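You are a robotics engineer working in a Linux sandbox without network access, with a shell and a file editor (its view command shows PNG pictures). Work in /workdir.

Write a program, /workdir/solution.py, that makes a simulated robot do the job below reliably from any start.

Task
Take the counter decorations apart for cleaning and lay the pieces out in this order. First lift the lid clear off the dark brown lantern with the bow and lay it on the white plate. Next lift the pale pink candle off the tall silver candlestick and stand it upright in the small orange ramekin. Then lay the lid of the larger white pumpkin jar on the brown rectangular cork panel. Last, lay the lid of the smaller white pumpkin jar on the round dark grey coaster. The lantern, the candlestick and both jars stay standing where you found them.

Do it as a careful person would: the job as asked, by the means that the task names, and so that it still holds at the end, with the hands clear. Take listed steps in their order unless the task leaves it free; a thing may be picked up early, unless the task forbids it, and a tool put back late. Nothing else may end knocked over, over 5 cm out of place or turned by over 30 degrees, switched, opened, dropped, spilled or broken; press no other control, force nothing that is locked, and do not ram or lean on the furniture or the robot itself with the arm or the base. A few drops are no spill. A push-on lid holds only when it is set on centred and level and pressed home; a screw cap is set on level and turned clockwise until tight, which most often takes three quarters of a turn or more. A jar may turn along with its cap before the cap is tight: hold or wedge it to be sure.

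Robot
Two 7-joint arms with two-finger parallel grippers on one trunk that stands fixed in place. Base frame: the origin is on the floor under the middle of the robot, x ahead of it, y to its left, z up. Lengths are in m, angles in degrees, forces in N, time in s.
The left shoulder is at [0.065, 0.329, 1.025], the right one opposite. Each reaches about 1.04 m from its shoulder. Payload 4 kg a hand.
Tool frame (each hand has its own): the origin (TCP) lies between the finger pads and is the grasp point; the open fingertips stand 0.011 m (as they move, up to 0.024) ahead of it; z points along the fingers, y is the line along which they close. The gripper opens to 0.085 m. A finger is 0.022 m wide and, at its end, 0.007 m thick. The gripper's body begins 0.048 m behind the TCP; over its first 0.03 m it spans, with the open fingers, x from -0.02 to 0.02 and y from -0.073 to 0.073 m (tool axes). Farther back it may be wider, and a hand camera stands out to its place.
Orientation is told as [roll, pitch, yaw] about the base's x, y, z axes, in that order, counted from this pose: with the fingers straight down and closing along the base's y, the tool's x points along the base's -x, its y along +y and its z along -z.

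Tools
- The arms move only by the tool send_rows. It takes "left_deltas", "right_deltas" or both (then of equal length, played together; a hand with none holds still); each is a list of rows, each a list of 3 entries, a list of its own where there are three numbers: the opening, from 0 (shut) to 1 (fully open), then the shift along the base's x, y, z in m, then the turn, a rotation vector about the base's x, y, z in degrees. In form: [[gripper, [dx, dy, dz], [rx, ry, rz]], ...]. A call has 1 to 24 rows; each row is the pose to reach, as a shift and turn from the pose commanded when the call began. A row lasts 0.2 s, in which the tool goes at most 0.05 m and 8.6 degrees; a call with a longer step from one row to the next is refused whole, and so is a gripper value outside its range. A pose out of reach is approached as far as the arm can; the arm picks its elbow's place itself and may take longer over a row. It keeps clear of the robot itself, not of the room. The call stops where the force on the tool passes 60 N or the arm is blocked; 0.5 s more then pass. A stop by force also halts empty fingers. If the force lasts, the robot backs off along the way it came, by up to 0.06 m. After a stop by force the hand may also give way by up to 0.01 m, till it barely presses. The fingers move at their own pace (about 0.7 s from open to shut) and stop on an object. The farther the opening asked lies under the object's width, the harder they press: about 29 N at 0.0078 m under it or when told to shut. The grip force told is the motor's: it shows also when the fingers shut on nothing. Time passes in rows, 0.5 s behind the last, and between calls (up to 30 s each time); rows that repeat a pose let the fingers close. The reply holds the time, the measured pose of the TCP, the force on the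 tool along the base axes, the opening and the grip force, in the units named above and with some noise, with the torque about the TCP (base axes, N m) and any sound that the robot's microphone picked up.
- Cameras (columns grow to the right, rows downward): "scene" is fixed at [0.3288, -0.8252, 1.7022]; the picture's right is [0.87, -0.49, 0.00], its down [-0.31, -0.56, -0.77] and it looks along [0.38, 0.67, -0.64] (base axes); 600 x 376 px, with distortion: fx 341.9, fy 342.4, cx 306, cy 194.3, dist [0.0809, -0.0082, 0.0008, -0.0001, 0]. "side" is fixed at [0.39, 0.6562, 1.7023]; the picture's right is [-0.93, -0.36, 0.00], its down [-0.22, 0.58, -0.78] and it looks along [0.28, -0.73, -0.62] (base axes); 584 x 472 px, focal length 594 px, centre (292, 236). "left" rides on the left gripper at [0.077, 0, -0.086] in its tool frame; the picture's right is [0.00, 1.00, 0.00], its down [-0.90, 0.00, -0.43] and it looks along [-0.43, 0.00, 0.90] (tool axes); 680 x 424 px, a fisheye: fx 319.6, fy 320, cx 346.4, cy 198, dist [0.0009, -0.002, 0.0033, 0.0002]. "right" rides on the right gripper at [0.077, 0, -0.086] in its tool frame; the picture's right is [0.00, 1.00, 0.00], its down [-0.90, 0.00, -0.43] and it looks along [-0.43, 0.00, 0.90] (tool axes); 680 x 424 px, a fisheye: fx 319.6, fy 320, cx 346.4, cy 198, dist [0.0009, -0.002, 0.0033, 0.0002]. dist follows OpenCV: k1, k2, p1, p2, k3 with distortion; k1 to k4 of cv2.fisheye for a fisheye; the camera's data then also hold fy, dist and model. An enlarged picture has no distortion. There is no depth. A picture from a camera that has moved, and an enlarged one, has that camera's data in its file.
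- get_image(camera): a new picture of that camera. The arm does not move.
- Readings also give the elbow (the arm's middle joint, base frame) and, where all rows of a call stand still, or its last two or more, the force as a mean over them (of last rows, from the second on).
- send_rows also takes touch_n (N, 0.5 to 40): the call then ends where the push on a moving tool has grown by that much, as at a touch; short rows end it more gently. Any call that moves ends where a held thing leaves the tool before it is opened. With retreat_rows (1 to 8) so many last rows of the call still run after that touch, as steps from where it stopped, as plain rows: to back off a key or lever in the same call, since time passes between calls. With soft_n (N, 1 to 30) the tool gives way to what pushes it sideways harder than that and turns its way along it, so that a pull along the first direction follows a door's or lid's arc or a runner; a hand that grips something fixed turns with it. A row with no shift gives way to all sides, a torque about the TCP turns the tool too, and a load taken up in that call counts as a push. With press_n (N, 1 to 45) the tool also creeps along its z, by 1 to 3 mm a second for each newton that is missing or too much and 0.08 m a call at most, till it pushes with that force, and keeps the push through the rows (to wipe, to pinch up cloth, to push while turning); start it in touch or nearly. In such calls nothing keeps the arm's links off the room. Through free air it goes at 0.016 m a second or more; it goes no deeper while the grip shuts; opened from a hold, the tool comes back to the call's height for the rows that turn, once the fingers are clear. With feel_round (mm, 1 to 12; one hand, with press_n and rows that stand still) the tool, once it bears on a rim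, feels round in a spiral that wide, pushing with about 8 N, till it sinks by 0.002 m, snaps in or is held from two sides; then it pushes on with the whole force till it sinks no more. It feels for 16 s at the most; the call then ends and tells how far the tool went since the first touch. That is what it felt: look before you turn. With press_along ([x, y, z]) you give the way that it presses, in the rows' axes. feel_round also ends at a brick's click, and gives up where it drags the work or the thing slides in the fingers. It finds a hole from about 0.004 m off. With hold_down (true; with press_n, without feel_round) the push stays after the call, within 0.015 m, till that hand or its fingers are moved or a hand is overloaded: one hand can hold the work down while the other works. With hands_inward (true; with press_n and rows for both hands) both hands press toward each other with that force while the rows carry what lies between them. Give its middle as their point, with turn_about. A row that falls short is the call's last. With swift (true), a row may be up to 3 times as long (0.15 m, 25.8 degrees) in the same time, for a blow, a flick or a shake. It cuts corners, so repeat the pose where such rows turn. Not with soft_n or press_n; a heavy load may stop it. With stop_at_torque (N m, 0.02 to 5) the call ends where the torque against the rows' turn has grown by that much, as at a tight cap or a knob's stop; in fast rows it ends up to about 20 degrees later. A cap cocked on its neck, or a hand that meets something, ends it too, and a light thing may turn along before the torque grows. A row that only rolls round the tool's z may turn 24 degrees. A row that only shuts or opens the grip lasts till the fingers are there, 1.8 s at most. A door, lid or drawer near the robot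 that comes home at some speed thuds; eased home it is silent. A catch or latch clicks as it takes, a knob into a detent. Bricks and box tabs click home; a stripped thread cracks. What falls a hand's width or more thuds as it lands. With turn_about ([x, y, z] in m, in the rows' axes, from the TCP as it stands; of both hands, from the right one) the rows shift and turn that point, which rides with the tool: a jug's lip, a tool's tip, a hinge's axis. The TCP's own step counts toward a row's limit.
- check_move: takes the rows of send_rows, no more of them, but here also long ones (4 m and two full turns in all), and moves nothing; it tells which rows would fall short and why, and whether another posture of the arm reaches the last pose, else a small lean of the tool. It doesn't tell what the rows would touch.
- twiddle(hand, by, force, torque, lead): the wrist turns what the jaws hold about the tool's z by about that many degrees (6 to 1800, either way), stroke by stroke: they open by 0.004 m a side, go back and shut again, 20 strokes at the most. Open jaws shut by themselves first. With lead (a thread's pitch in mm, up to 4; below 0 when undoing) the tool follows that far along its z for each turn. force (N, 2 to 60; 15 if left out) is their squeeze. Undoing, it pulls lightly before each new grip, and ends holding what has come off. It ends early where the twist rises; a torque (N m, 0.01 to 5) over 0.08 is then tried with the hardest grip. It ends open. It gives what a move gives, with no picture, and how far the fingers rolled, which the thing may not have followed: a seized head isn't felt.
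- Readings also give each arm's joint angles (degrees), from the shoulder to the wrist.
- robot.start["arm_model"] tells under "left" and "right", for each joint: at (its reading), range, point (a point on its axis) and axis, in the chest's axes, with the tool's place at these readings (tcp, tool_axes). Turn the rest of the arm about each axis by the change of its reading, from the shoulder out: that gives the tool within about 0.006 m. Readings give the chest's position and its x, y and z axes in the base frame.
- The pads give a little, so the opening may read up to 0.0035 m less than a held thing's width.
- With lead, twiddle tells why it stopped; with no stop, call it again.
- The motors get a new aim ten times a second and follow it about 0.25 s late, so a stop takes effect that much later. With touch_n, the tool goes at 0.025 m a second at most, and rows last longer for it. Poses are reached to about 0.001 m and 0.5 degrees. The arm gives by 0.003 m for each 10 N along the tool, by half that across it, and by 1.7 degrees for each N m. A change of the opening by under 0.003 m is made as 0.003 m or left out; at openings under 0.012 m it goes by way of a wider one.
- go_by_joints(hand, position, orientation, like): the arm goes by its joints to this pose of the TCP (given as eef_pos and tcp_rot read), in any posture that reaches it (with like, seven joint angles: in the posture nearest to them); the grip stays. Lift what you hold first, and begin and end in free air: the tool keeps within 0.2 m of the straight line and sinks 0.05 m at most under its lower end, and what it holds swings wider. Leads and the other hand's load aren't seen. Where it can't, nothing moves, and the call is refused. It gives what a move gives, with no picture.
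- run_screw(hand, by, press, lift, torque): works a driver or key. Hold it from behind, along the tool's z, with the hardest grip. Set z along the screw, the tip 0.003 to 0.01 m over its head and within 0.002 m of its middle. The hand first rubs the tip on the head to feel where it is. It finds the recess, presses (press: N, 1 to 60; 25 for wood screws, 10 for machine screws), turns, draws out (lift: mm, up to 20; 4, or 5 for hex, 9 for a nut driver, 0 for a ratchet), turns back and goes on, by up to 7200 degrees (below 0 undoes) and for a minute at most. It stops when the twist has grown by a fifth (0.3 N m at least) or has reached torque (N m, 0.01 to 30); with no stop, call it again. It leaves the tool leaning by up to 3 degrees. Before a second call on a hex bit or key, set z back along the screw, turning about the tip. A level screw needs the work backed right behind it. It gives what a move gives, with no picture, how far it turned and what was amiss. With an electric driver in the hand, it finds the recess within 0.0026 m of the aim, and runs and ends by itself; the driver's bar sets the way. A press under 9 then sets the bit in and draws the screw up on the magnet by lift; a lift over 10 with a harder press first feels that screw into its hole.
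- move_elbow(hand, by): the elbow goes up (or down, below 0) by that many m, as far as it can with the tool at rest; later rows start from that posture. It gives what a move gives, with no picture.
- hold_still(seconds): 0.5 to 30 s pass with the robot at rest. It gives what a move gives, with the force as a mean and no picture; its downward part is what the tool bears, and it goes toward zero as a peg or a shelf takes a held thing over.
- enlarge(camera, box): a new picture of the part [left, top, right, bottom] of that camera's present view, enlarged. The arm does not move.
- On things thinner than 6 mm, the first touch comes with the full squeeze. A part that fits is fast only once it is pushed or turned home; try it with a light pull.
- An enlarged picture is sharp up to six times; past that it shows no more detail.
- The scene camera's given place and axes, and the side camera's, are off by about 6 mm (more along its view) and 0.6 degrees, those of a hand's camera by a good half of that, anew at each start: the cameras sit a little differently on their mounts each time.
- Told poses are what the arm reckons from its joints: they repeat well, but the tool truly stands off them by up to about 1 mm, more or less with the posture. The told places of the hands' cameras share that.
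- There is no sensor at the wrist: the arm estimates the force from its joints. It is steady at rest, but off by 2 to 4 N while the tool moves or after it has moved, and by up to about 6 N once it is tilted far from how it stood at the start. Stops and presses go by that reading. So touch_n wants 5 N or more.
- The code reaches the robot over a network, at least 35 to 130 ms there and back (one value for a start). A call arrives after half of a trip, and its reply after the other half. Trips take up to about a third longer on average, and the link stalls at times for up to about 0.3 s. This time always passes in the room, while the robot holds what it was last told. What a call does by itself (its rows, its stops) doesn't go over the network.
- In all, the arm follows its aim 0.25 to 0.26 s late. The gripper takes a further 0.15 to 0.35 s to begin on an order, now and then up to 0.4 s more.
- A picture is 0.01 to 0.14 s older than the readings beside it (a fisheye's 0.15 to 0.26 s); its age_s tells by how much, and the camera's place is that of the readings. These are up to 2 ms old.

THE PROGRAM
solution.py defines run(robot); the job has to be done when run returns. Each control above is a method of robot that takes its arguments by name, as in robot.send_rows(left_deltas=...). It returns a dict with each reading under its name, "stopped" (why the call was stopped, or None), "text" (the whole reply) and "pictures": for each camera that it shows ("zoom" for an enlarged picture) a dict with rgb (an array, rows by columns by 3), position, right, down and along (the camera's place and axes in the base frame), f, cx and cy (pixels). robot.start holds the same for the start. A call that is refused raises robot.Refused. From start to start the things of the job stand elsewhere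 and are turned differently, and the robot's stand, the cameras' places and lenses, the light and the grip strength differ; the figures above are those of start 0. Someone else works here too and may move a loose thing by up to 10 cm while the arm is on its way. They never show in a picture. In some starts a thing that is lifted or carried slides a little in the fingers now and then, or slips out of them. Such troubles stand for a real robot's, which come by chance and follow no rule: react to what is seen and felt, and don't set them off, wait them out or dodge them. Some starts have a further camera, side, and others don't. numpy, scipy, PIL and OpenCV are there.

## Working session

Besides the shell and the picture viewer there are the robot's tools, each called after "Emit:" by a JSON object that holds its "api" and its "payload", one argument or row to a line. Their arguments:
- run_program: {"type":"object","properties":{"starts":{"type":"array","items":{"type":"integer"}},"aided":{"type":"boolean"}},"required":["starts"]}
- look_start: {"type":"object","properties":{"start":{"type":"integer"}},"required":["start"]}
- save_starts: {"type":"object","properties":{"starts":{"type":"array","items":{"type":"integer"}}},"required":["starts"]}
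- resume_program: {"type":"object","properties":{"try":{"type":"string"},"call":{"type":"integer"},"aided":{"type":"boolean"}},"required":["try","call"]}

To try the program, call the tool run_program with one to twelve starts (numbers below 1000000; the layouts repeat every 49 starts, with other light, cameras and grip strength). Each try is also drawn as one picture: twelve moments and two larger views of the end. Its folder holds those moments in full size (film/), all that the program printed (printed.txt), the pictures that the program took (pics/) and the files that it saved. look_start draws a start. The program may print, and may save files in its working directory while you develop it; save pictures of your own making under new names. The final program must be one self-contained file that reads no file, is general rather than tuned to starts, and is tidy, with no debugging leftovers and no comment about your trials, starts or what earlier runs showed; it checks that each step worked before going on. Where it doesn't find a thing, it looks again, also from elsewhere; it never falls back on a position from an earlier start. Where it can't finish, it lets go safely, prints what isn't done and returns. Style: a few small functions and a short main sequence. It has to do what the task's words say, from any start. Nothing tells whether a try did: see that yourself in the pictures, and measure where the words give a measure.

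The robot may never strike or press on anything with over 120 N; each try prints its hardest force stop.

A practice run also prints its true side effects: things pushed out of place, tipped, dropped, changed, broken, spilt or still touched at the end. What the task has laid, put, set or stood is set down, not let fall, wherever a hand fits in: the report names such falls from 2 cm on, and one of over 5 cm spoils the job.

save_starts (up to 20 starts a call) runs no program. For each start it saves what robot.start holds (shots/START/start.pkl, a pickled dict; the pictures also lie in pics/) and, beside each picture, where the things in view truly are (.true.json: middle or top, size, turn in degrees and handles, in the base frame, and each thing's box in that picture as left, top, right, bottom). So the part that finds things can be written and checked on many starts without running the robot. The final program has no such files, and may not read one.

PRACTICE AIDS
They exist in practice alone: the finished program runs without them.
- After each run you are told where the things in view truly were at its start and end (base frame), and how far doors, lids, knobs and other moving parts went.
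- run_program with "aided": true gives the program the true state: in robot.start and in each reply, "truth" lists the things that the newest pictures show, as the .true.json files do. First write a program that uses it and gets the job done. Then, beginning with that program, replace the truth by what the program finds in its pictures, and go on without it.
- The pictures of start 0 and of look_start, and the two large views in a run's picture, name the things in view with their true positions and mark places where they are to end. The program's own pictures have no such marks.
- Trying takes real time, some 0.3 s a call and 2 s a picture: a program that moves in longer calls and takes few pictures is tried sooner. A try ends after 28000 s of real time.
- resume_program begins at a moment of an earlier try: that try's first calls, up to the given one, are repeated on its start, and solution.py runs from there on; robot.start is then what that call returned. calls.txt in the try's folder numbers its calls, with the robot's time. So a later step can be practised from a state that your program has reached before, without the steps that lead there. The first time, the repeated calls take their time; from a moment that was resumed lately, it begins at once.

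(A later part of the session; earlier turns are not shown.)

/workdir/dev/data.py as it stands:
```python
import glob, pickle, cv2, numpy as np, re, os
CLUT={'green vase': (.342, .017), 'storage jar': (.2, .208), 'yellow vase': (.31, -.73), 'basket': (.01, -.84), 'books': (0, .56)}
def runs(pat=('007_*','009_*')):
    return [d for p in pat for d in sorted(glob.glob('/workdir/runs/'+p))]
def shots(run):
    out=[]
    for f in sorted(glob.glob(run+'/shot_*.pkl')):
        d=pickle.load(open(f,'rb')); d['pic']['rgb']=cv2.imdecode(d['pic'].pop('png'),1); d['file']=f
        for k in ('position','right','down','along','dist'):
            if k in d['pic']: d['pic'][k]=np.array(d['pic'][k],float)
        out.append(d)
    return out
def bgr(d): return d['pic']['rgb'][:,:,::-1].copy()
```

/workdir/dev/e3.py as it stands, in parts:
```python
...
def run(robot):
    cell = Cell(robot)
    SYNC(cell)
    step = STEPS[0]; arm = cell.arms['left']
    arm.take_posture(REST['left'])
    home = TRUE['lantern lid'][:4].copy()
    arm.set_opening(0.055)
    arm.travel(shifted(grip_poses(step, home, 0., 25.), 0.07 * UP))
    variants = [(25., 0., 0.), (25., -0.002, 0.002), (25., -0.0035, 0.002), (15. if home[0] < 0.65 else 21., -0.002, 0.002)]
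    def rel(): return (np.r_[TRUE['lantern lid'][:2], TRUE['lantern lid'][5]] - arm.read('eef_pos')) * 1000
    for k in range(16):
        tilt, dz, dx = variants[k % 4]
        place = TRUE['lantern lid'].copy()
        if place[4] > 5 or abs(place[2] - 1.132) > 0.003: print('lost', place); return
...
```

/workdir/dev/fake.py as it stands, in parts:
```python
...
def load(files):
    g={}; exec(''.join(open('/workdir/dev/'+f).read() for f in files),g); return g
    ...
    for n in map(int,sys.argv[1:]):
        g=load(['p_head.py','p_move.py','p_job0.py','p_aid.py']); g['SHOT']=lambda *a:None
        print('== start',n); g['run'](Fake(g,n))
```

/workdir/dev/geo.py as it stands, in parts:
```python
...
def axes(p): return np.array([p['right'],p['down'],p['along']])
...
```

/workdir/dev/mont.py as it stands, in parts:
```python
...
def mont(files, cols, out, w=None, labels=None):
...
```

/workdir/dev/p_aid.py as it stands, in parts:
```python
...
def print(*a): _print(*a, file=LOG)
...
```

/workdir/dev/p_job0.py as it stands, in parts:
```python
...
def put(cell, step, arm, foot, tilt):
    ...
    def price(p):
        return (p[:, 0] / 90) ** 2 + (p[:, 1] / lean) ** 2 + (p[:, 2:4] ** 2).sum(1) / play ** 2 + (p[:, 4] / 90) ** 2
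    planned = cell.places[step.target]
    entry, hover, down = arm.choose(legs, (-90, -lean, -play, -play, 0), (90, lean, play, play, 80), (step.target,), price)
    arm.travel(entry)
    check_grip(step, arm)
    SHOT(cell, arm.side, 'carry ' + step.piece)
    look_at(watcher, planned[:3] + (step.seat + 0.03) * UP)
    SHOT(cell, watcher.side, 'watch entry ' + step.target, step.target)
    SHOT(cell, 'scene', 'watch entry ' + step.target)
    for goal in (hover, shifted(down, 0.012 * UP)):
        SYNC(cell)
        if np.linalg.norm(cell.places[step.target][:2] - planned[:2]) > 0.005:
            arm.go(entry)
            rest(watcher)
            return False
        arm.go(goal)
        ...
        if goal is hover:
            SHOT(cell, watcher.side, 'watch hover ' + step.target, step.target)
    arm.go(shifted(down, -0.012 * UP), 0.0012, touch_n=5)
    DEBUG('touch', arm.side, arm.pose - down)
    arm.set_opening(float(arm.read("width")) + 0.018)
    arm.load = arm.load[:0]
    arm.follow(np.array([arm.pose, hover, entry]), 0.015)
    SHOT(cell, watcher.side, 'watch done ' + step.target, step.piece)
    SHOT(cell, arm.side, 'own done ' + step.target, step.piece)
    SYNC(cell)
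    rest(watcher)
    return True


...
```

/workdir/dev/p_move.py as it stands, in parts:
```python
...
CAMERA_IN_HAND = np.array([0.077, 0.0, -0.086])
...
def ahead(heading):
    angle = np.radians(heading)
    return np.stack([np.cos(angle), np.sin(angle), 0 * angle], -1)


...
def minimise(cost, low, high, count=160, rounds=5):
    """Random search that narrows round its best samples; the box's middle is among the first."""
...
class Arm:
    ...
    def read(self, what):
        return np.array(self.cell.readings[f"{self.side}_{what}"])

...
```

View /workdir/dev/m1.png

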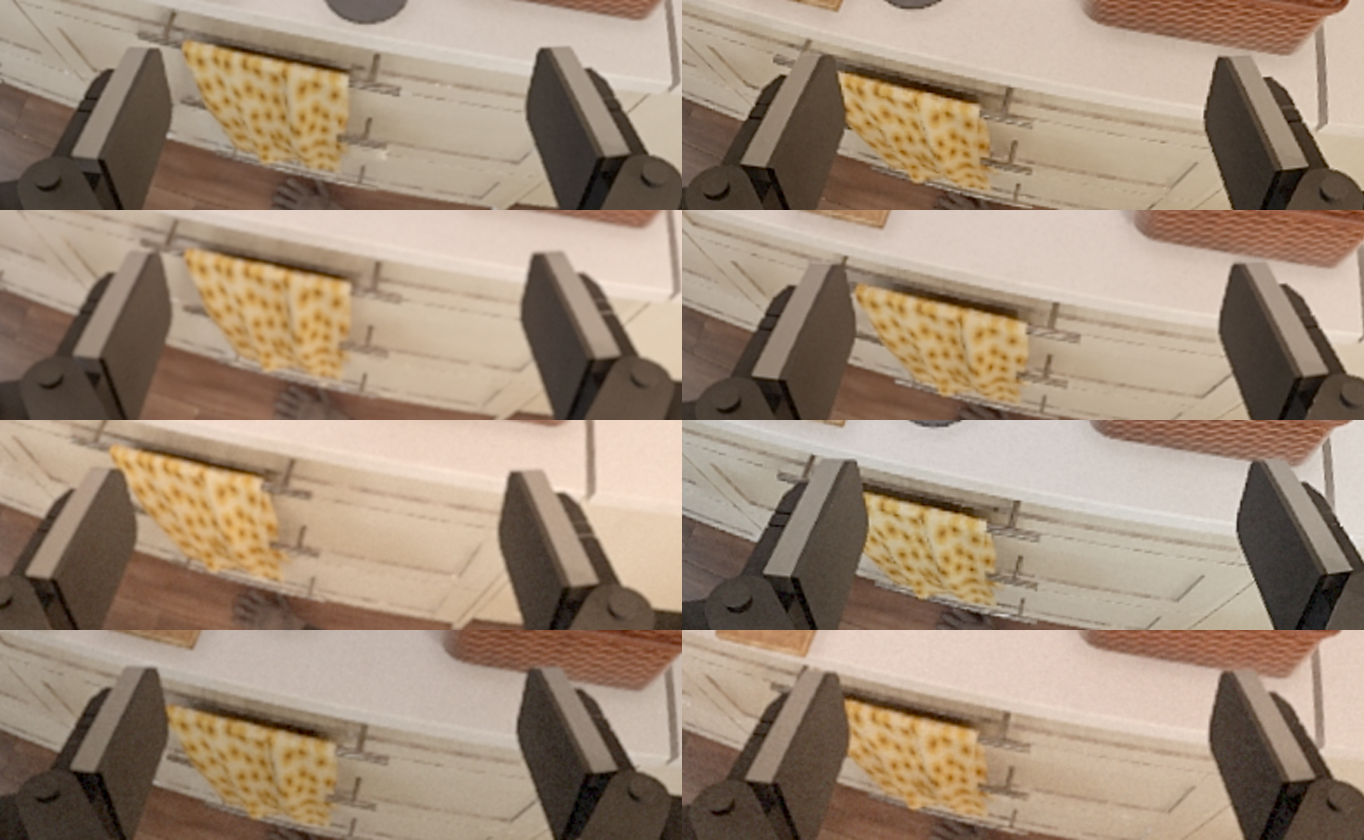

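```bash
cd /workdir; cat > dev/q_see.py <<'EOF'
# ---------------------------------------------------------------- seeing
# Things are found by laying their known outlines over the hand cameras' pictures.

CAMERA_AXES = np.array([[0, 1, 0], [-0.9027, 0, -0.4303], [-0.4303, 0, 0.9027]])


class View:
    """A fisheye picture, prepared for matching: its edges' directions and its colours."""

    def __init__(self, picture, offset=(0, 0, 0)):
        self.picture = picture
        self.axes = np.array([picture["right"], picture["down"], picture["along"]])
        self.eye = picture["position"] + np.asarray(offset) @ CAMERA_AXES.T @ self.axes
        tone = np.log(cv2.GaussianBlur(picture["rgb"].astype(np.float32), (0, 0), 0.9) + 20)
        gy, gx = np.gradient(tone, axis=(0, 1))
        power = (gx * gx + gy * gy).sum(2)
        scale = 0.5 * power + cv2.GaussianBlur(power, (0, 0), 4) + 1.5e-4
        self.sharp = np.dstack([(gy * gy - gx * gx).sum(2), -2 * (gx * gy).sum(2)]) / scale[..., None]
        self.soft = 1.5 * cv2.GaussianBlur(self.sharp, (0, 0), 2)
        top = self.sample(tone, self.project(grid((0.8, self.eye[1], COUNTER), (0.3, 0.5), 0.02)[None, :, :3]))[0]
        light = top.mean(1)
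        white = np.median(top[light >= np.median(light[light > 3])], axis=0) if light.max() > 3 else tone.max((0, 1))
        self.colour = ((tone - white) @ [[1 / 3, 1, 0], [1 / 3, -1, 1], [1 / 3, 0, -1]]).astype(np.float32)

    def project(self, points):
        x, y, z = np.moveaxis(((points - self.eye) @ self.axes.T).astype(np.float32), -1, 0)
        r, lens = np.hypot(x, y) + 1e-9, self.picture
        angle = np.arctan2(r, z)
        gain = angle * np.polyval(np.float32([*lens["dist"][::-1], 1]), angle * angle) / r
        return np.stack([lens["cx"] + lens["f"] * gain * x, lens["cy"] + lens["fy"] * gain * y], -1)

    @staticmethod
    def sample(image, pixels, outside=0):
        return cv2.remap(image, pixels, None, cv2.INTER_LINEAR, borderValue=(outside,) * 3)

    def edge_fit(self, shape, places, soft=False):
        """How well the picture's edges follow a shape's outline at each place: 0 by chance, 1 at best."""
        points, tangents, shown = (box_outline if any(shape.core) else round_outline)(shape, places, self.eye)
        pixels = self.project(points)
        u, v = np.moveaxis(self.project(points + 0.002 * tangents) - pixels, -1, 0)
        a, b = np.moveaxis(self.sample(self.soft if soft else self.sharp, pixels), -1, 0)
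        agreement = (a * (u * u - v * v) + b * 2 * u * v) / (u * u + v * v + 1e-9)
        return (agreement * shown).sum(1) / (shown.sum(1) + 1e-9)

    def colours(self, shape, places):
        r, z = np.array(shape.profile).T
        ring = ahead(np.arange(0, 360, 45)) * 0.6 * (np.interp(z.mean(), z, r) + min(shape.core))
        return self.sample(self.colour, self.project(places[:, None, :3] + ring + z.mean() * UP), outside=9)

    def colour_fit(self, shape, places):
        """How much of a shape's middle has the right colour at each place, from 0 to 1."""
        off = (self.colours(shape, places) - shape.colour) / (0.4, 0.13, 0.13)
        return np.exp(-0.5 * (off ** 2).sum(-1)).mean(1)


def grid(middle, reach, step):
    x, y = np.meshgrid(*(np.arange(-r, r + step / 2, step) for r in np.broadcast_to(reach, 2)))
    return np.c_[x.ravel(), y.ravel(), np.zeros((x.size, 2))] + (*middle[:3], 0)


def box_outline(shape, places, eye):
    """Points on a box's edges at many places, their tangents, and which of them the eye can see."""
    (_, low), (_, high) = shape.profile
    half, middle, edges = np.r_[shape.core, (high - low) / 2], (low + high) / 2 * UP, []
    for along, one, two in (np.roll(np.eye(3), k, 0) for k in range(3)):
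        count = int(np.clip(16 * (half @ along) / half.max(), 1, 10))
        edges += [(middle + half * (a + b + t * along), along, a, b) for a in (one, -one) for b in (two, -two)
                  for t in (2 * np.arange(count) + 1) / count - 1]
    frames = np.stack([ahead(places[:, 3]), ahead(places[:, 3] + 90), np.tile(UP, (len(places), 1))], 1)
    points, tangents, *faces = (np.array(part) @ frames for part in zip(*edges))
    points += places[:, None, :3]
    return points, tangents, np.any([((eye - points) * face).sum(-1) > 0 for face in faces], 0)


def round_outline(shape, places, eye):
    """The same for a turned shape: its sides, its ribs and its sharp rims."""
    r, z = np.array(shape.profile).T
    to_eye = eye - places[:, :3]
    bearing, away = np.arctan2(to_eye[:, 1:2], to_eye[:, :1]), np.hypot(to_eye[:, 1:2], to_eye[:, :1])
    slopes = np.diff(r) / np.diff(z)
    horizon = (r[1:] + slopes * (to_eye[:, 2:] - z[1:])) / away
    spacing = max(z[-1], 2 * r.max()) / 10
    heights = np.arange(z[0] + spacing / 2, z[-1], spacing)
    parts, band = [], np.searchsorted(z, heights) - 1
    for share in (-1, -0.7, -0.4, 0.4, 0.7, 1) if shape.ribbed else (-1, 1):
        angle = bearing + share * np.arccos(np.clip(horizon[:, band], -1, 1))
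        out = ahead(np.degrees(angle))
        parts.append((out * np.interp(heights, z, r)[:, None] + heights[:, None] * UP,
                      out * slopes[band, None] + UP, np.abs(horizon[:, band]) < 1))
    for k in shape.rims:
        angle = np.linspace(0, 2 * np.pi, int(2 * np.pi * r[k] / spacing) + 4, endpoint=False)
        out = ahead(np.degrees(bearing + angle))
        limit = -2 + 0 * away if k == len(z) - 1 else horizon[:, max(k - 1, 0):k + 1].min(1, keepdims=True)
        parts.append((out * r[k] + z[k] * UP, np.cross(UP, out), np.cos(angle) > limit))
    points, tangents, shown = (np.concatenate(part, 1) for part in zip(*parts))
    return points + places[:, None, :3], tangents, shown


EOF
cat > dev/q_head.py <<'EOF'
"""Take the counter decorations apart and lay the pieces out."""
from collections import namedtuple

import cv2
import numpy as np
from scipy.spatial.distance import cdist
from scipy.spatial.transform import Rotation

UP = np.array([0.0, 0.0, 1.0])
COUNTER = 0.915
CABINET_FROM_EDGE, CABINET_UNDERSIDE, WALL_FROM_EDGE = 0.275, 1.366, 0.59

Shape = namedtuple("Shape", "core profile colour rims ribbed", defaults=(None, (), False))
SHAPES = {
    "lantern": Shape((0.06, 0.06), [(0, 0), (0, 0.217)]),
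    "bow": Shape((0.008, 0.075), [(0, 0.1), (0, 0.285)]),
    "lantern lid": Shape((0.06, 0.06), [(0, 0), (0, 0.012)]),
    "knob": Shape((0, 0), [(0.05, 0.012), (0.022, 0.038), (0.018, 0.045)], None, (0, 2)),
    "candlestick": Shape((0, 0), [(0.062, 0), (0.021, 0.04), (0.021, 0.3)], None, (0,)),
    "candle": Shape((0, 0), [(0.018, 0), (0.013, 0.047), (0.0075, 0.094)], None, (0, 2)),
    "large jar": Shape((0, 0), [(0.065, 0), (0.1, 0.04), (0.113, 0.09), (0.106, 0.125), (0.09, 0.155), (0.065, 0.185)], None, (), True),
    "small jar": Shape((0, 0), [(0.055, 0), (0.085, 0.035), (0.096, 0.08), (0.09, 0.112), (0.076, 0.139), (0.055, 0.165)], None, (), True),
    "large lid": Shape((0, 0), [(0.066, 0), (0.066, 0.014), (0.0112, 0.033), (0.0112, 0.06)], None, (0, 1, 3), True),
    "small lid": Shape((0, 0), [(0.057, 0), (0.057, 0.014), (0.0112, 0.033), (0.0112, 0.06)], None, (0, 1, 3), True),
    "plate": Shape((0, 0), [(0.06, 0), (0.1, 0.02)], None, (1,)),
    "ramekin": Shape((0, 0), [(0.038, 0), (0.044, 0.045)], None, (0, 1)),
    "cork panel": Shape((0.12, 0.06), [(0, 0), (0, 0.015)]),
    "coaster": Shape((0, 0), [(0.048, 0), (0.048, 0.007)], None, (0, 1)),
    "green vase": Shape((0, 0), [(0.048, 0), (0.059, 0.03), (0.059, 0.18), (0.048, 0.21), (0.048, 0.235)], None, (0, 4)),
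    "yellow vase": Shape((0, 0), [(0.04, 0), (0.058, 0.06), (0.058, 0.15), (0.036, 0.2), (0.038, 0.221)], None, (0, 4)),
    "storage jar": Shape((0, 0), [(0.049, 0), (0.049, 0.14), (0.044, 0.165)], None, (0, 2)),
    "basket": Shape((0.085, 0.125), [(0, 0), (0, 0.18)]),
}


class Trouble(Exception):
    """A step did not go as it should."""


EOF
cat > dev/vis.py <<'EOF'
import sys; sys.path.insert(0,'/workdir/dev')
from data import *; from mont import mont
np.set_printoptions(precision=4,suppress=True,linewidth=180)
for f in ('q_head.py','p_move.py','q_see.py'): exec(open('/workdir/dev/'+f).read())
def overlay(img,view,shape,place,s=1,col=(0,255,0)):
    P,T,W=(box_outline if any(shape.core) else round_outline)(shape,np.array(place,float)[None,:4],view.eye)
    for p,w in zip(view.project(P)[0],W[0]):
        if w: cv2.circle(img,tuple(np.round(((p+.5)*s-.5)*8).astype(int)),9,col,-1,cv2.LINE_AA,3)
PAD=Shape((0.011,0.0035),[(0,-0.0265),(0,0.011)])
def pad_view(pic): return View(dict(pic,position=CAMERA_IN_HAND,right=CAMERA_AXES[0],down=CAMERA_AXES[1],along=CAMERA_AXES[2]))
def pad_fit(vs,off,soft=False,pad=None,y=0.0461):
    return sum(v.edge_fit(pad or PAD,np.c_[-off+(0,s*y,0),0*off[:,0]],soft) for v in vs for s in(-1,1))/2/len(vs)
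def calib(pics):
    vs=[pad_view(p) for p in pics]
    o=minimise(lambda o:-pad_fit(vs,o,True),[-.01]*3,[.01]*3,count=800)
    o=minimise(lambda o:-pad_fit(vs,o),o-.002,o+.002)
    return o,pad_fit(vs,o[None])[0]
def places(shot,first):
    T={k:v[:4].copy() for k,v in shot['true'].items()}; L=first['true']['lantern lid'][:2]
    T['knob']=T['lantern lid']; return T
EOF
cat > dev/t3.py <<'EOF'
exec(open('/workdir/dev/vis.py').read())
import time
ims=[]
for r in runs():
    S=shots(r); t=time.time()
    print(r[-8:],*[calib([S[i]['pic']]) for i in (0,1,2,3)],round(time.time()-t,1))
    if len(ims)<4:
        o,_=calib([S[2]['pic']]); v=pad_view(S[2]['pic'])
        im=cv2.resize(np.clip((bgr(S[2])/255.)**0.6*255,0,255).astype(np.uint8),None,fx=3,fy=3,interpolation=cv2.INTER_CUBIC)
        for s in(-1,1): overlay(im,v,PAD,np.r_[-o+(0,s*.0461,0),0],3)
        ims.append(im[690:1020,480:1600])
mont(ims[:3],1,'/workdir/dev/m1.png')
EOF
python3 dev/t3.py | sed 's/array//g; s/np.float64//g; s/\(0\.[0-9][0-9]\)[0-9]\{6,\}/\1/g'
```

```text
7_start0 (([-0.0034, -0.0013,  0.004 ]), (0.63)) (([-0.0034, -0.0013,  0.004 ]), (0.59)) (([ 0.0028, -0.0013, -0.0026]), (0.66)) (([ 0.0028, -0.0012, -0.0026]), (0.60)) 0.7
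_start21 (([-0.    ,  0.0023,  0.0019]), (0.54)) (([0.0001, 0.0023, 0.002 ]), (0.54)) (([ 0.003 ,  0.0004, -0.0001]), (0.63)) (([0.003 , 0.0004, 0.    ]), (0.62)) 0.7
7_start5 (([-0.0008, -0.0001, -0.0021]), (0.59)) (([-0.0008, -0.0001, -0.0021]), (0.58)) (([ 0.0027, -0.0005, -0.0051]), (0.62)) (([ 0.0028, -0.0006, -0.0051]), (0.58)) 0.7
_start50 (([ 0.0023, -0.0011, -0.0036]), (0.50)) (([ 0.0022, -0.0012, -0.0038]), (0.53)) (([ 0.0017, -0.0027,  0.0009]), (0.69)) (([ 0.0017, -0.0027,  0.0009]), (0.65)) 0.7
_start51 (([ 0.0012, -0.001 , -0.0055]), (0.57)) (([ 0.0014, -0.0011, -0.0054]), (0.57)) (([0.0012, 0.0066, 0.    ]), (0.64)) (([ 0.0013,  0.0067, -0.    ]), (0.61)) 0.8
_start52 (([-0.005 , -0.0013,  0.0062]), (0.62)) (([-0.0048, -0.0014,  0.0059]), (0.62)) (([-0.0017, -0.0062,  0.0014]), (0.65)) (([-0.0017, -0.0063,  0.0014]), (0.66)) 0.7
_start53 (([-0.0052, -0.0017, -0.0002]), (0.51)) (([-0.0055, -0.0017, -0.0004]), (0.53)) (([ 0.002 ,  0.0003, -0.0059]), (0.60)) (([ 0.002 ,  0.0003, -0.0058]), (0.59)) 0.8
_start55 (([-0.005 ,  0.0033,  0.0036]), (0.53)) (([-0.0069,  0.0031,  0.0033]), (0.57)) (([ 0.0005, -0.0008, -0.0017]), (0.58)) (([ 0.0005, -0.0007, -0.0018]), (0.59)) 0.7
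_start56 (([-0.0029, -0.0015,  0.002 ]), (0.63)) (([-0.0028, -0.0015,  0.0019]), (0.62)) (([0.0011, 0.    , 0.0014]), (0.68)) (([0.0011, 0.    , 0.0012]), (0.67)) 0.7
_start57 (([-0.0053,  0.0001,  0.0046]), (0.63)) (([-0.0052, -0.    ,  0.0043]), (0.61)) (([-0.0015, -0.0002, -0.0042]), (0.62)) (([-0.0016, -0.0002, -0.0042]), (0.58)) 0.8
_start58 (([ 0.0017, -0.0017, -0.0013]), (0.62)) (([ 0.0018, -0.0018, -0.0013]), (0.57)) (([ 0.0018, -0.0002, -0.0066]), (0.60)) (([ 0.0017, -0.0002, -0.0068]), (0.57)) 0.8
_start59 (([-0.0024,  0.0037,  0.0029]), (0.56)) (([-0.0022,  0.0036,  0.0029]), (0.60)) (([-0.0019,  0.0006,  0.0055]), (0.66)) (([-0.002 ,  0.0007,  0.0053]), (0.69)) 0.7
_start60 (([ 0.0005,  0.0041, -0.0044]), (0.53)) (([ 0.0006,  0.0041, -0.0043]), (0.55)) (([-0.0004, -0.0025,  0.003 ]), (0.67)) (([-0.0004, -0.0024,  0.0029]), (0.67)) 0.7
_start61 (([ 0.001 ,  0.0011, -0.0084]), (0.49)) (([ 0.001 ,  0.0011, -0.0084]), (0.55)) (([-0.0032, -0.0001,  0.0063]), (0.65)) (([-0.0033, -0.0001,  0.0061]), (0.64)) 0.7
_start62 (([0.0028, 0.0005, 0.0042]), (0.65)) (([0.0029, 0.0005, 0.0041]), (0.59)) (([ 0.0008,  0.0029, -0.0042]), (0.62)) (([ 0.0007,  0.0029, -0.0044]), (0.57)) 0.7
```

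View /workdir/dev/m1.png

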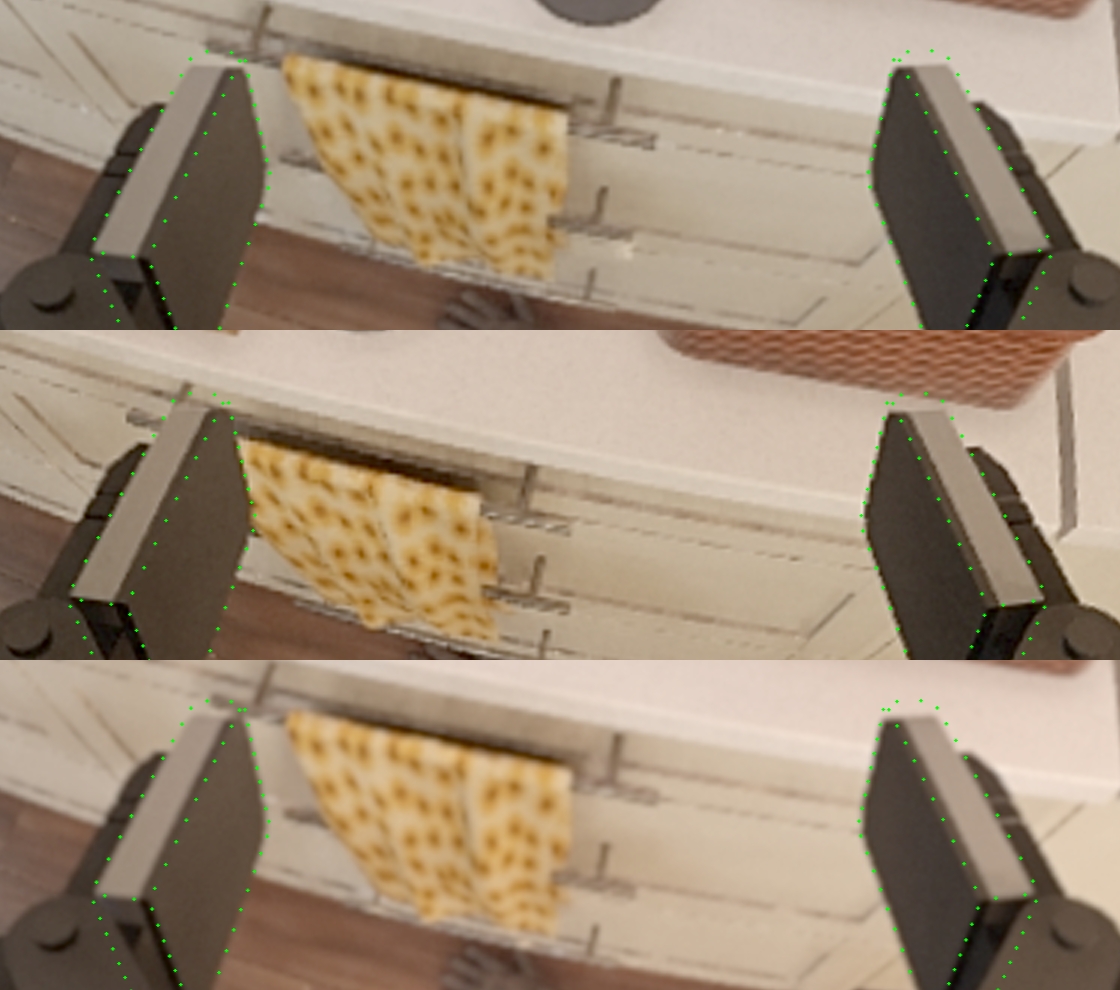

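```bash
cd /workdir; cat > dev/t4.py <<'EOF'
exec(open('/workdir/dev/vis.py').read())
from scipy.optimize import minimize
NAMES=['plate','cork panel','coaster','ramekin','lantern lid','large lid','small lid']
def setpose(v,p):
    A=np.array([v.picture[k] for k in('right','down','along')]); T=CAMERA_AXES.T@A   # rows: tool axes
    v.eye=v.picture['position']+p[:3]@T; v.axes=A@Rotation.from_rotvec(p[3:]@T).as_matrix().T
out={}
for r in runs():
    S=shots(r)
    for cam in('left','right'):
        ss=[s for s in S if s['cam']==cam and s['tag'].startswith(('survey','entry','watch entry','own done','end'))]
        o,_=calib([s['pic'] for s in ss[:2]]); items=[]
        for s in ss:
            v=View(s['pic'],o)
            for n in NAMES:
                t=s['true'].get(n)
                if t is None or t[4]>1: continue
                c=t[None,:4]+np.c_[np.random.default_rng(0).normal(0,.003,(60,2)),np.zeros((60,2))]
                if v.edge_fit(SHAPES[n],c).max()>0.33: items.append((v,n,t[None,:4]))
        def f(x,soft):
            p=x*[.001,.001,.001,.003,.003,.003]; tot=0
            for v,n,t in items: setpose(v,p); tot+=v.edge_fit(SHAPES[n],t,soft)[0]
            return -tot/len(items)
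        x=np.r_[o*1000,0,0,0]
        for soft in(True,False):
            x=minimize(f,x,args=(soft,),method='BFGS',options=dict(eps=.15,maxiter=25,gtol=1e-4)).x
        out[r,cam]=x*[.001,.001,.001,.003,.003,.003]
        print(r[-8:],cam,len(items),'pad',(o*1000).round(1),'true',x[:3].round(1),np.degrees(x[3:]*.003).round(2),round(-f(x,False),2),flush=True)
pickle.dump(out,open('/workdir/dev/mounts.pkl','wb'))
EOF
time python3 dev/t4.py
```

```text
7_start0 left 31 pad [-3.4 -1.3  4. ] true [-3.6 -1.6  3.7] [ 0.14 -0.06 -0.02] 0.64
7_start0 right 24 pad [ 2.7 -1.3 -2.7] true [ 5.  -2.2 -4.2] [-0.26 -0.17 -0.16] 0.63
_start21 left 17 pad [-0.   2.3  1.9] true [2.5 2.5 0.5] [-0.09 -0.24 -0.16] 0.78
_start21 right 12 pad [ 3.1  0.4 -0. ] true [ 3.5 -0.3 -0.2] [ 0.14 -0.03 -0.12] 0.76
7_start5 left 29 pad [-0.8 -0.1 -2.1] true [-0.7 -0.9 -4.4] [ 0.06  0.38 -0.15] 0.71
7_start5 right 23 pad [ 2.7 -0.6 -5.1] true [ 3.1 -0.6 -5.3] [-0.01  0.06 -0.19] 0.6
_start50 left 37 pad [ 2.4 -1.1 -3.5] true [ 2.6 -0.8 -4.2] [-0.05 -0.13 -0.18] 0.61
_start50 right 28 pad [ 1.7 -2.7  0.9] true [ 1.6 -2.5  0.8] [ 0.07  0.04 -0.11] 0.59
_start51 left 26 pad [ 1.2 -1.1 -5.5] true [ 1.4 -1.6 -7.3] [-0.26 -0.25  0.27] 0.76
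_start51 right 23 pad [1.2 6.6 0.1] true [1.4 7.2 0.2] [-0.22  0.04 -0.03] 0.6
_start52 left 34 pad [-4.9 -1.3  6.1] true [-3.7 -2.7  4.7] [0.04 0.   0.06] 0.67
_start52 right 17 pad [-1.7 -6.2  1.4] true [-1.9 -7.5  0.5] [ 0.44 -0.42 -0.5 ] 0.68
_start53 left 31 pad [-5.3 -1.7 -0.3] true [-3.9 -2.6 -2.5] [-0.27 -0.27 -0.05] 0.6
_start53 right 24 pad [ 2.   0.3 -5.9] true [ 2.6  0.7 -5.7] [-0.13  0.13 -0.59] 0.67
_start55 left 24 pad [-7.   3.2  3.4] true [-5.   1.5  2.8] [ 0.3   0.14 -0.52] 0.58
_start55 right 22 pad [ 0.4 -0.8 -1.7] true [ 0.5 -0.2 -1.8] [-0.25 -0.04 -0.09] 0.57
_start56 left 33 pad [-2.8 -1.4  1.9] true [-1.1 -4.  -0.6] [-0.08  0.06 -0.3 ] 0.7
_start56 right 26 pad [1.1 0.  1.4] true [ 1.2 -0.2  1.3] [ 0.05 -0.02  0.01] 0.58
_start57 left 32 pad [-5.3  0.1  4.6] true [-4.7 -1.9  3.1] [-0.44  0.08  0.  ] 0.72
_start57 right 15 pad [-1.5 -0.2 -4.3] true [-2.2 -1.7 -7. ] [-0.53 -0.01 -0.33] 0.74
_start58 left 22 pad [ 1.8 -1.8 -1.3] true [ 1.5 -2.6 -2.9] [-0.13 -0.1  -0.15] 0.74
_start58 right 14 pad [ 1.7 -0.2 -6.7] true [ 1.9  0.  -6.7] [-0.2  -0.02  0.06] 0.69
_start59 left 24 pad [-2.3  3.6  2.9] true [-2.3  3.9  2.6] [-0.18 -0.   -0.08] 0.6
_start59 right 17 pad [-2.   0.6  5.3] true [-1.4  0.2  4.9] [ 0.09 -0.12 -0.36] 0.63
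_start60 left 29 pad [ 0.5  4.1 -4.3] true [ 1.4  3.9 -6.1] [-0.64 -0.08  0.3 ] 0.68
_start60 right 22 pad [-0.4 -2.5  3. ] true [-0.5 -2.7  2.9] [ 0.05 -0.1  -0.06] 0.56
_start61 left 30 pad [ 1.   1.1 -8.4] true [  2.4  -0.8 -11.3] [-0.06  0.17 -0.43] 0.65
_start61 right 18 pad [-3.3 -0.1  6.2] true [-1.8 -0.7  4.2] [ 0.11 -0.3  -0.46] 0.53
_start62 left 29 pad [2.8 0.5 4.1] true [ 3.9 -0.6  2.7] [-0.19  0.14  0.23] 0.61
_start62 right 22 pad [ 0.8  2.9 -4.3] true [ 0.3  2.8 -4.6] [-0.17 -0.34 -0.39] 0.61
real	5m43.059s
user	5m35.933s
sys	0m0.760s
```

```bash
cd /workdir; cat > dev/t5.py <<'EOF'
exec(open('/workdir/dev/vis.py').read())
M=pickle.load(open('/workdir/dev/mounts.pkl','rb'))
V=[]
for r in runs():
    S=shots(r)
    for cam,i in(('left',1),('right',2)):
        V.append([pad_view(S[i]['pic']),calib([S[i]['pic']])[0],M[r,cam]])
def shape(p): return Shape((p[0],p[1]/2),[(0,p[2]),(0,p[3])]), p[4]+p[1]/2
p=np.array([.011,.007,-.0265,.011,.0426])
def tot(p,refit):
    sh,y=shape(p); t=0
    for e in V:
        o=minimise(lambda o:-pad_fit([e[0]],o,False,sh,y),e[1]-.002,e[1]+.002,count=64,rounds=4)
        if refit: e[1]=o
        t+=pad_fit([e[0]],o[None],False,sh,y)[0]
    return t/len(V)
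best=tot(p,True)
for step in(.001,.001,.0005,.0005):
    for k in(3,1,0,2):
        for s in(1,-1):
            q=p.copy(); q[k]+=s*step; t=tot(q,False)
            if t>best: p=q; best=tot(p,True); break
    print(p,best,flush=True)
# equivalent translation at the pads
pad=np.array([0,0,0.])-CAMERA_IN_HAND
D=np.array([e[1]-(e[2][:3]+np.cross(e[2][3:],pad)) for e in V])*1000
print('bias',D.mean(0),'sd',D.std(0),'mean offset',np.mean([e[1] for e in V],0)*1000)
EOF
time python3 dev/t5.py
```

```text
[ 0.011   0.006  -0.0265  0.01    0.0426] 0.7317405357446526
[ 0.011   0.006  -0.0265  0.01    0.0426] 0.7317405357446526
[ 0.0115  0.006  -0.0265  0.01    0.0426] 0.7485914499959326
[ 0.0115  0.0055 -0.0265  0.01    0.0426] 0.784979844322256
bias [-1.7331  0.2251  1.1604] sd [0.8259 0.8489 0.9723] mean offset [-1.6738  0.03   -0.232 ]
real	0m25.018s
user	0m22.621s
sys	0m1.053s
```

```bash
cd /workdir; sed -i 's/p=np.array(\[.011,.007,-.0265,.011,.0426\])/p=np.array([.0115,.0055,-.0265,.0105,.0434])/; s/for step in(.001,.001,.0005,.0005)/for step in(.0005,.0005,.0005,.00025,.00025)/' dev/t5.py; sed -i 's/^best=tot(p,True)/tot(p,True); best=tot(p,True)/' dev/t5.py; python3 dev/t5.py
cat > dev/t6.py <<'EOF'
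exec(open('/workdir/dev/vis.py').read())
M=pickle.load(open('/workdir/dev/mounts.pkl','rb'))
def tview(r,s):
    v=View(s['pic']); p=M[r,s['cam']]; A=v.axes; T=CAMERA_AXES.T@A
    v.eye=v.picture['position']+p[:3]@T; v.axes=A@Rotation.from_rotvec(p[3:]@T).as_matrix().T; return v
def crop(r,s,names,T,size=330):
    v=tview(r,s); im=np.clip((bgr(s)/255.)**0.75*255,0,255).astype(np.uint8)
    P=np.vstack([v.project((box_outline if any(SHAPES[n].core) else round_outline)(SHAPES[n],T[n][None,:4],v.eye)[0])[0] for n in names])
    lo,hi=P.min(0),P.max(0); c=(lo+hi)/2; h=(hi-lo).max()*.58+4; k=size/(2*h)
    out=cv2.warpAffine(im,np.array([[k,0,size/2-k*c[0]],[0,k,size/2-k*c[1]]]),(size,size),flags=cv2.INTER_CUBIC)
    for n in names:
        P,_,W=(box_outline if any(SHAPES[n].core) else round_outline)(SHAPES[n],T[n][None,:4],v.eye)
        for p,w in zip(v.project(P)[0],W[0]):
            if w: cv2.circle(out,tuple(np.round(((p-c)*k+size/2)*8).astype(int)),9,(0,255,0),-1,cv2.LINE_AA,3)
    return out
def allplaces(s,first):
    T=places(s,first); L=first['true']['lantern lid'][:2]
    for n,o in dict(CLUT,**{'large jar':(.26,-.33),'small jar':(.23,-.545),'lantern':(0,0),'candlestick':(0,.17)}).items(): T[n]=np.r_[L+o,COUNTER,0]
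    T['green vase']=np.r_[L+(.35,.03),COUNTER,0]; T['storage jar']=np.r_[L+(.19,.205),COUNTER,0]
    return T
if __name__=='__main__':
    r='/workdir/runs/009_start56'; S=shots(r); tag={(s['tag']):s for s in S if s['cam']!='scene'}; ims=[]
    for s,names in((S[1],['lantern','lantern lid','knob']),(S[3],['lantern','lantern lid','knob']),(tag['entry lantern lid'],['lantern lid','knob']),(tag['watch done plate'],['lantern lid','knob','plate']),
       (S[1],['candlestick','candle']),(tag['entry candle'],['candle']),(tag['watch done ramekin'],['candle','ramekin']),(tag['entry large lid'],['large lid']),
       (tag['entry small lid'],['small lid']),(S[3],['large jar','large lid']),(S[2],['small jar','small lid']),(tag['watch done coaster'],['small lid']),
       (S[2],['basket']),(S[3],['yellow vase']),(S[3],['green vase']),(S[0],['storage jar'])):
        ims.append(crop(r,s,names,allplaces(s,S[0])))
    mont(ims,4,'/workdir/dev/m1.png')
EOF
python3 dev/t6.py
```

```text
[ 0.012   0.0055 -0.0265  0.011   0.0434] 0.778065260480401
[ 0.012   0.0055 -0.0265  0.011   0.0434] 0.778065260480401
[ 0.012   0.0055 -0.0265  0.011   0.0434] 0.778065260480401
[ 0.0118  0.0055 -0.0265  0.011   0.0434] 0.7860488843317093
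[ 0.0118  0.0055 -0.0265  0.011   0.0434] 0.7860488843317093
bias [-0.3632  0.2178  0.0723] sd [0.8329 0.8361 0.9865] mean offset [-0.3039  0.0228 -1.3201]
```

View /workdir/dev/m1.png

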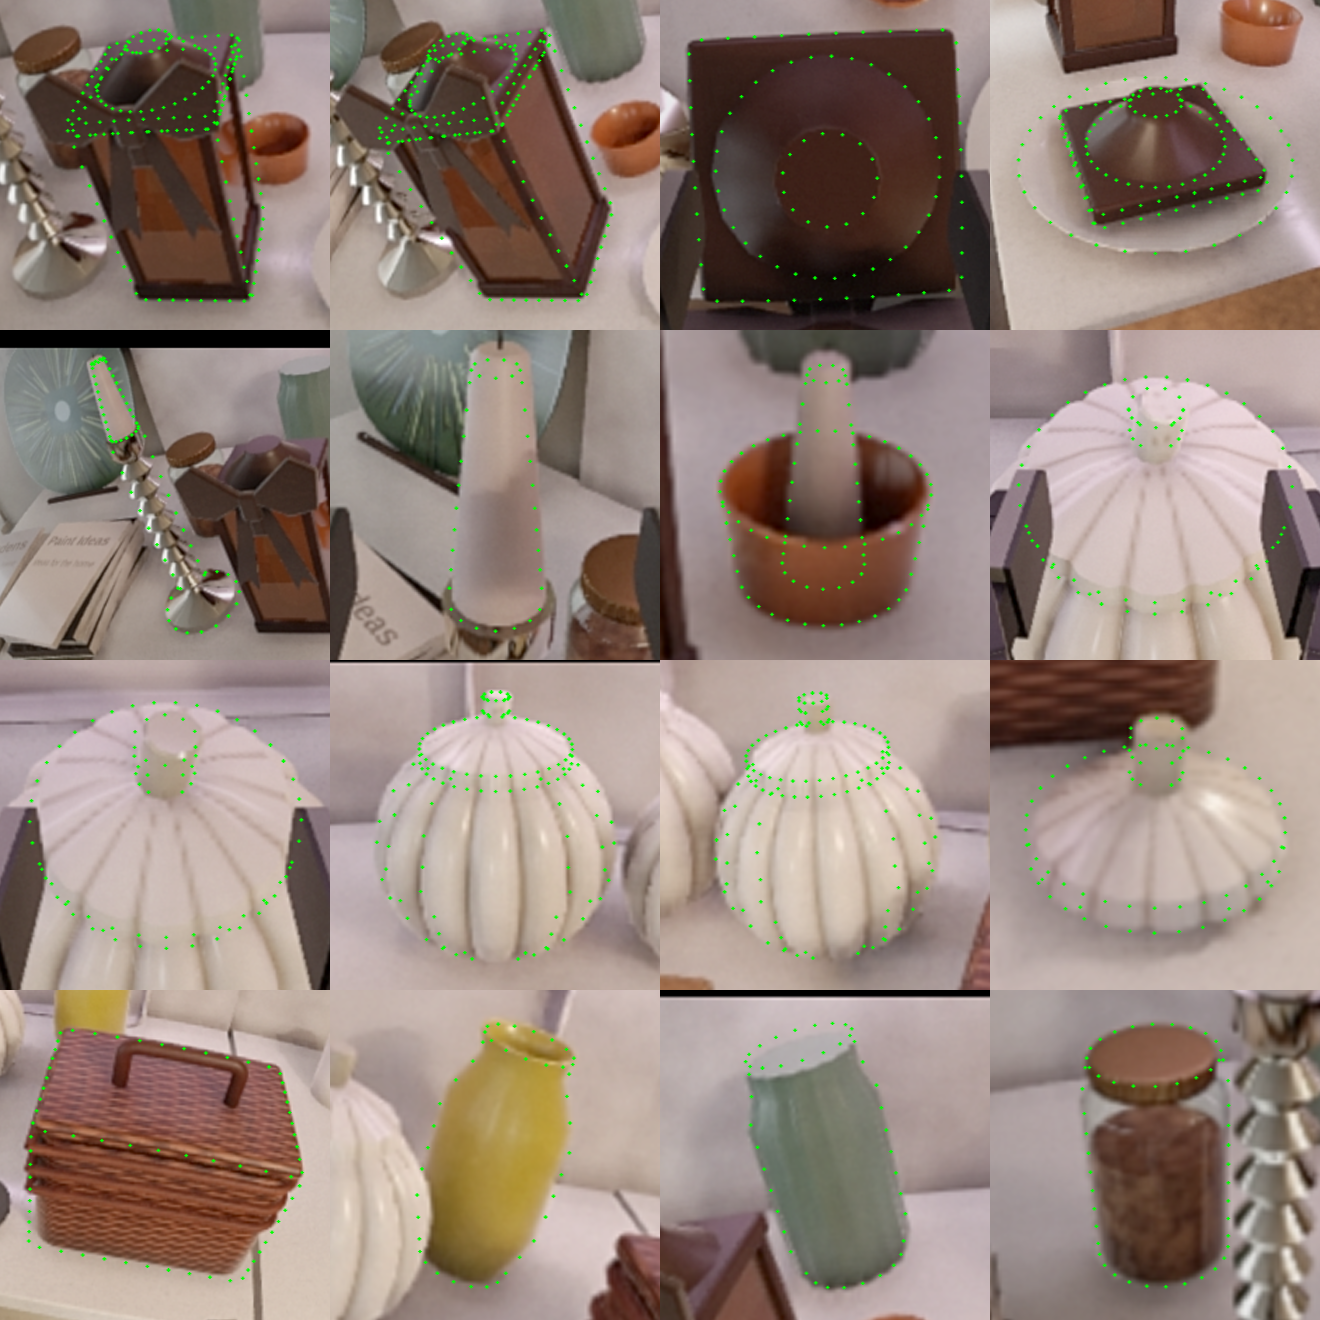

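```bash
cd /workdir; python3 - <<'EOF'
s=open('dev/q_see.py').read()
a=s.index('def round_outline'); 
s=s[:a]+'''def round_outline(shape, places, eye):
    """The same for a turned shape: its sides, its ribs and its sharp rims."""
    r, z = np.array(shape.profile).T
    to_eye = eye - places[:, :3]
    bearing, away = np.arctan2(to_eye[:, 1:2], to_eye[:, :1]), np.hypot(to_eye[:, 1:2], to_eye[:, :1])
    slopes, length = np.diff(r) / np.diff(z), np.r_[0, np.cumsum(np.hypot(np.diff(r), np.diff(z)))]
    horizon = (r[1:] + slopes * (to_eye[:, 2:] - z[1:])) / away
    spacing = max(z[-1], 2 * r.max()) / 12
    stations = np.arange(min(spacing, length[-1]) / 2, length[-1], spacing)
    parts, band = [], np.searchsorted(length, stations) - 1
    radius, height = (np.interp(stations, length, column)[:, None] for column in (r, z))
    for share in (-1, 1, -0.7, -0.4, 0.4, 0.7) if shape.ribbed else (-1, 1):
        out = ahead(np.degrees(bearing + share * np.arccos(np.clip(horizon[:, band], -1, 1))))
        shown = (horizon[:, band] < 1) & ((horizon[:, band] > -1) | (abs(share) < 1))
        parts.append((out * radius + height * UP, out * slopes[band, None] + UP, shown))
    for k in shape.rims:
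        angle = np.linspace(0, 2 * np.pi, int(2 * np.pi * r[k] / spacing) + 4, endpoint=False)
        out = ahead(np.degrees(bearing + angle))
        limit = -2 + 0 * away if k == len(z) - 1 else horizon[:, max(k - 1, 0):k + 1].min(1, keepdims=True)
        parts.append((out * r[k] + z[k] * UP, np.cross(UP, out), np.cos(angle) > limit))
    points, tangents, shown = (np.concatenate(part, 1) for part in zip(*parts))
    return points + places[:, None, :3], tangents, shown


'''
open('dev/q_see.py','w').write(s)
s=open('dev/vis.py').read()
s=s.replace("PAD=Shape((0.011,0.0035),[(0,-0.0265),(0,0.011)])","PAD=Shape((0.0118,0.00275),[(0,-0.0265),(0,0.011)])").replace("y=0.0461","y=0.0462")
s+='''
def allplaces(s,first):
    T=places(s,first); L=first['true']['lantern lid'][:2]
    for n,o in dict(CLUT,**{'large jar':(.26,-.33),'small jar':(.23,-.545),'lantern':(0,0),'candlestick':(0,.17),'green vase':(.35,.03),'storage jar':(.19,.205)}).items(): T[n]=np.r_[L+o,COUNTER,0]
    return T
def dataset(pat=('007_*','009_*')):
    """per run: list of (shot, offset, places)"""
    try: C=pickle.load(open('/workdir/dev/calib.pkl','rb'))
    except Exception: C={}
    for r in runs(pat):
        S=[s for s in shots(r) if s['cam']!='scene']
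        for cam in('left','right'):
            if (r,cam) not in C: C[r,cam]=calib([s['pic'] for s in S if s['cam']==cam][:2])[0]; pickle.dump(C,open('/workdir/dev/calib.pkl','wb'))
        yield r,[(s,C[r,s['cam']],allplaces(s,S[0])) for s in S]
'''
open('dev/vis.py','w').write(s)
s=open('dev/q_head.py').read()
s=s.replace('(0.022, 0.038), (0.018, 0.045)], None, (0, 2)','(0.022, 0.038), (0.02, 0.045)], None, (0, 2)').replace('(0.013, 0.047), (0.0075, 0.094)], None, (0, 2)','(0.013, 0.05), (0.0075, 0.1)], None, (2,)').replace('(0.048, 0.21), (0.048, 0.235)','(0.048, 0.21), (0.048, 0.225)')
open('dev/q_head.py','w').write(s)
EOF
cat > dev/t7.py <<'EOF'
exec(open('/workdir/dev/vis.py').read())
USE={'knob':('entry lantern lid','watch done plate','own done plate'),'lantern lid':('entry lantern lid','watch done plate'),'candle':('entry candle','survey'),'large lid':('entry large lid','watch done cork','own done cork','survey'),
 'small lid':('entry small lid','watch done coaster','own done coaster','survey'),'plate':('survey','watch entry plate'),'ramekin':('watch entry ramekin','entry lantern lid'),'coaster':('survey','watch entry coaster'),'cork panel':('survey','watch entry cork'),
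 'large jar':('survey',),'small jar':('survey',),'green vase':('survey',),'yellow vase':('survey',),'storage jar':('survey',),'basket':('survey',),'lantern':('survey',),'candlestick':('survey',)}
names=sys.argv[1].split(',')
items={n:[] for n in names}
for r,D in dataset():
    for s,o,T in D:
        v=None
        for n in names:
            if s['tag'].startswith(USE[n]) and (n not in s['true'] or s['true'][n][4]<2):
                v=v or View(s['pic'],o)
                c=T[n][None]+np.c_[np.random.default_rng(0).normal(0,.003,(40,2)),np.zeros((40,2))]
                if v.edge_fit(SHAPES[n],c).max()>0.18:
                    w=View.__new__(View); w.__dict__.update(v.__dict__); w.picture={k:x for k,x in v.picture.items() if k!='rgb'}; w.soft=None; w.colour=None
                    col=np.median(v.colours(SHAPES[n],T[n][None])[0],0)
                    items[n].append((w,T[n][None],col))
for n in names:
    sh=SHAPES[n]; I=items[n]
    def f(sh): return np.mean([v.edge_fit(sh,t)[0] for v,t,_ in I])
    best=b0=f(sh); box=any(sh.core)
    for step in(.002,.002,.001,.001,.0005):
        for k in range(len(sh.profile)):
            for j in range(2):
                for d in(step,-step):
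                    P=np.array(sh.profile,float); c=list(sh.core)
                    if box and j==0: c[k]+=d
                    elif k==0 and j==1: continue
                    else: P[k,j]+=d
                    if (np.diff(P[:,1])<0.003).any(): continue
                    q=sh._replace(core=tuple(c),profile=P); t=f(q)
                    if t>best+2e-3: best,sh=t,q; break
    C=np.array([c for *_,c in I]); C=C[C[:,0]<5]
    print(n,len(I),'%.2f->%.2f'%(b0,best),np.round(sh.core,4),np.round(sh.profile,4).tolist(),'col',np.median(C,0).round(2),C.std(0).round(2),flush=True)
EOF
export OMP_NUM_THREADS=1; python3 dev/t7.py "knob" ; (python3 dev/t7.py "lantern lid,candle,large lid,small lid,plate,ramekin,coaster" > /tmp/a.txt & python3 dev/t7.py "cork panel,large jar,small jar,green vase,yellow vase,storage jar,basket,lantern,candlestick" > /tmp/b.txt; wait); cat /tmp/a.txt /tmp/b.txt
```

```text
knob 37 0.42->0.45 [0 0] [[0.0505, 0.012], [0.028, 0.04], [0.02, 0.045]] col [-1.23  0.35  0.13] [0.12 0.03 0.04]
lantern lid 26 0.53->0.66 [0.059 0.058] [[0.0, 0.0], [0.0, 0.015]] col [-1.22  0.28  0.05] [0.07 0.01 0.02]
candle 66 0.35->0.36 [0 0] [[0.019, 0.0], [0.013, 0.05], [0.0075, 0.1]] col [-0.13  0.06  0.05] [0.08 0.02 0.03]
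large lid 73 0.20->0.26 [0 0] [[0.067, 0.0], [0.063, 0.014], [0.0112, 0.038], [0.0132, 0.06]] col [ 0.1   0.02 -0.03] [0.09 0.01 0.04]
small lid 67 0.17->0.22 [0 0] [[0.058, 0.0], [0.053, 0.014], [0.0112, 0.037], [0.0112, 0.06]] col [0.02 0.02 0.  ] [0.09 0.01 0.03]
plate 73 0.63->0.63 [0 0] [[0.06, 0.0], [0.1, 0.02]] col [ 0.05 -0.01  0.  ] [0.08 0.01 0.02]
ramekin 29 0.53->0.66 [0 0] [[0.038, 0.0], [0.041, 0.046]] col [-0.98  0.51  0.15] [1.02 0.82 0.85]
coaster 73 0.77->0.87 [0 0] [[0.045, 0.0], [0.048, 0.004]] col [-0.87  0.04 -0.02] [0.09 0.01 0.03]
cork panel 72 0.61->0.69 [0.119 0.059] [[0.0, 0.0], [0.0, 0.012]] col [-0.53  0.29  0.35] [0.07 0.01 0.02]
large jar 52 0.28->0.32 [0 0] [[0.067, 0.0], [0.1, 0.04], [0.113, 0.09], [0.106, 0.125], [0.094, 0.159], [0.067, 0.185]] col [0.   0.   0.03] [0.05 0.01 0.02]
small jar 59 0.29->0.33 [0 0] [[0.059, 0.0], [0.085, 0.035], [0.096, 0.078], [0.094, 0.112], [0.078, 0.141], [0.059, 0.167]] col [ 0.03 -0.    0.03] [0.05 0.01 0.02]
green vase 60 0.43->0.43 [0 0] [[0.048, 0.0], [0.059, 0.03], [0.059, 0.18], [0.048, 0.21], [0.046, 0.225]] col [-0.59 -0.13  0.11] [0.17 0.05 0.05]
yellow vase 56 0.36->0.45 [0 0] [[0.038, 0.0], [0.053, 0.06], [0.054, 0.15], [0.034, 0.2], [0.034, 0.223]] col [-0.45  0.1   0.71] [0.23 0.03 0.25]
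storage jar 53 0.32->0.39 [0 0] [[0.044, 0.0], [0.047, 0.14], [0.043, 0.168]] col [-1.01  0.3   0.14] [0.14 0.09 0.05]
basket 60 0.32->0.41 [0.081 0.122] [[0.0, 0.0], [0.0, 0.184]] col [-1.08  0.45  0.2 ] [0.11 0.03 0.06]
lantern 60 0.29->0.45 [0.056 0.055] [[0.0, 0.0], [0.0, 0.217]] col [-1.08  0.34  0.2 ] [0.09 0.07 0.08]
candlestick 54 0.20->0.21 [0 0] [[0.062, 0.0], [0.0215, 0.04], [0.023, 0.3]] col [-0.43  0.02  0.05] [0.19 0.03 0.03]
```

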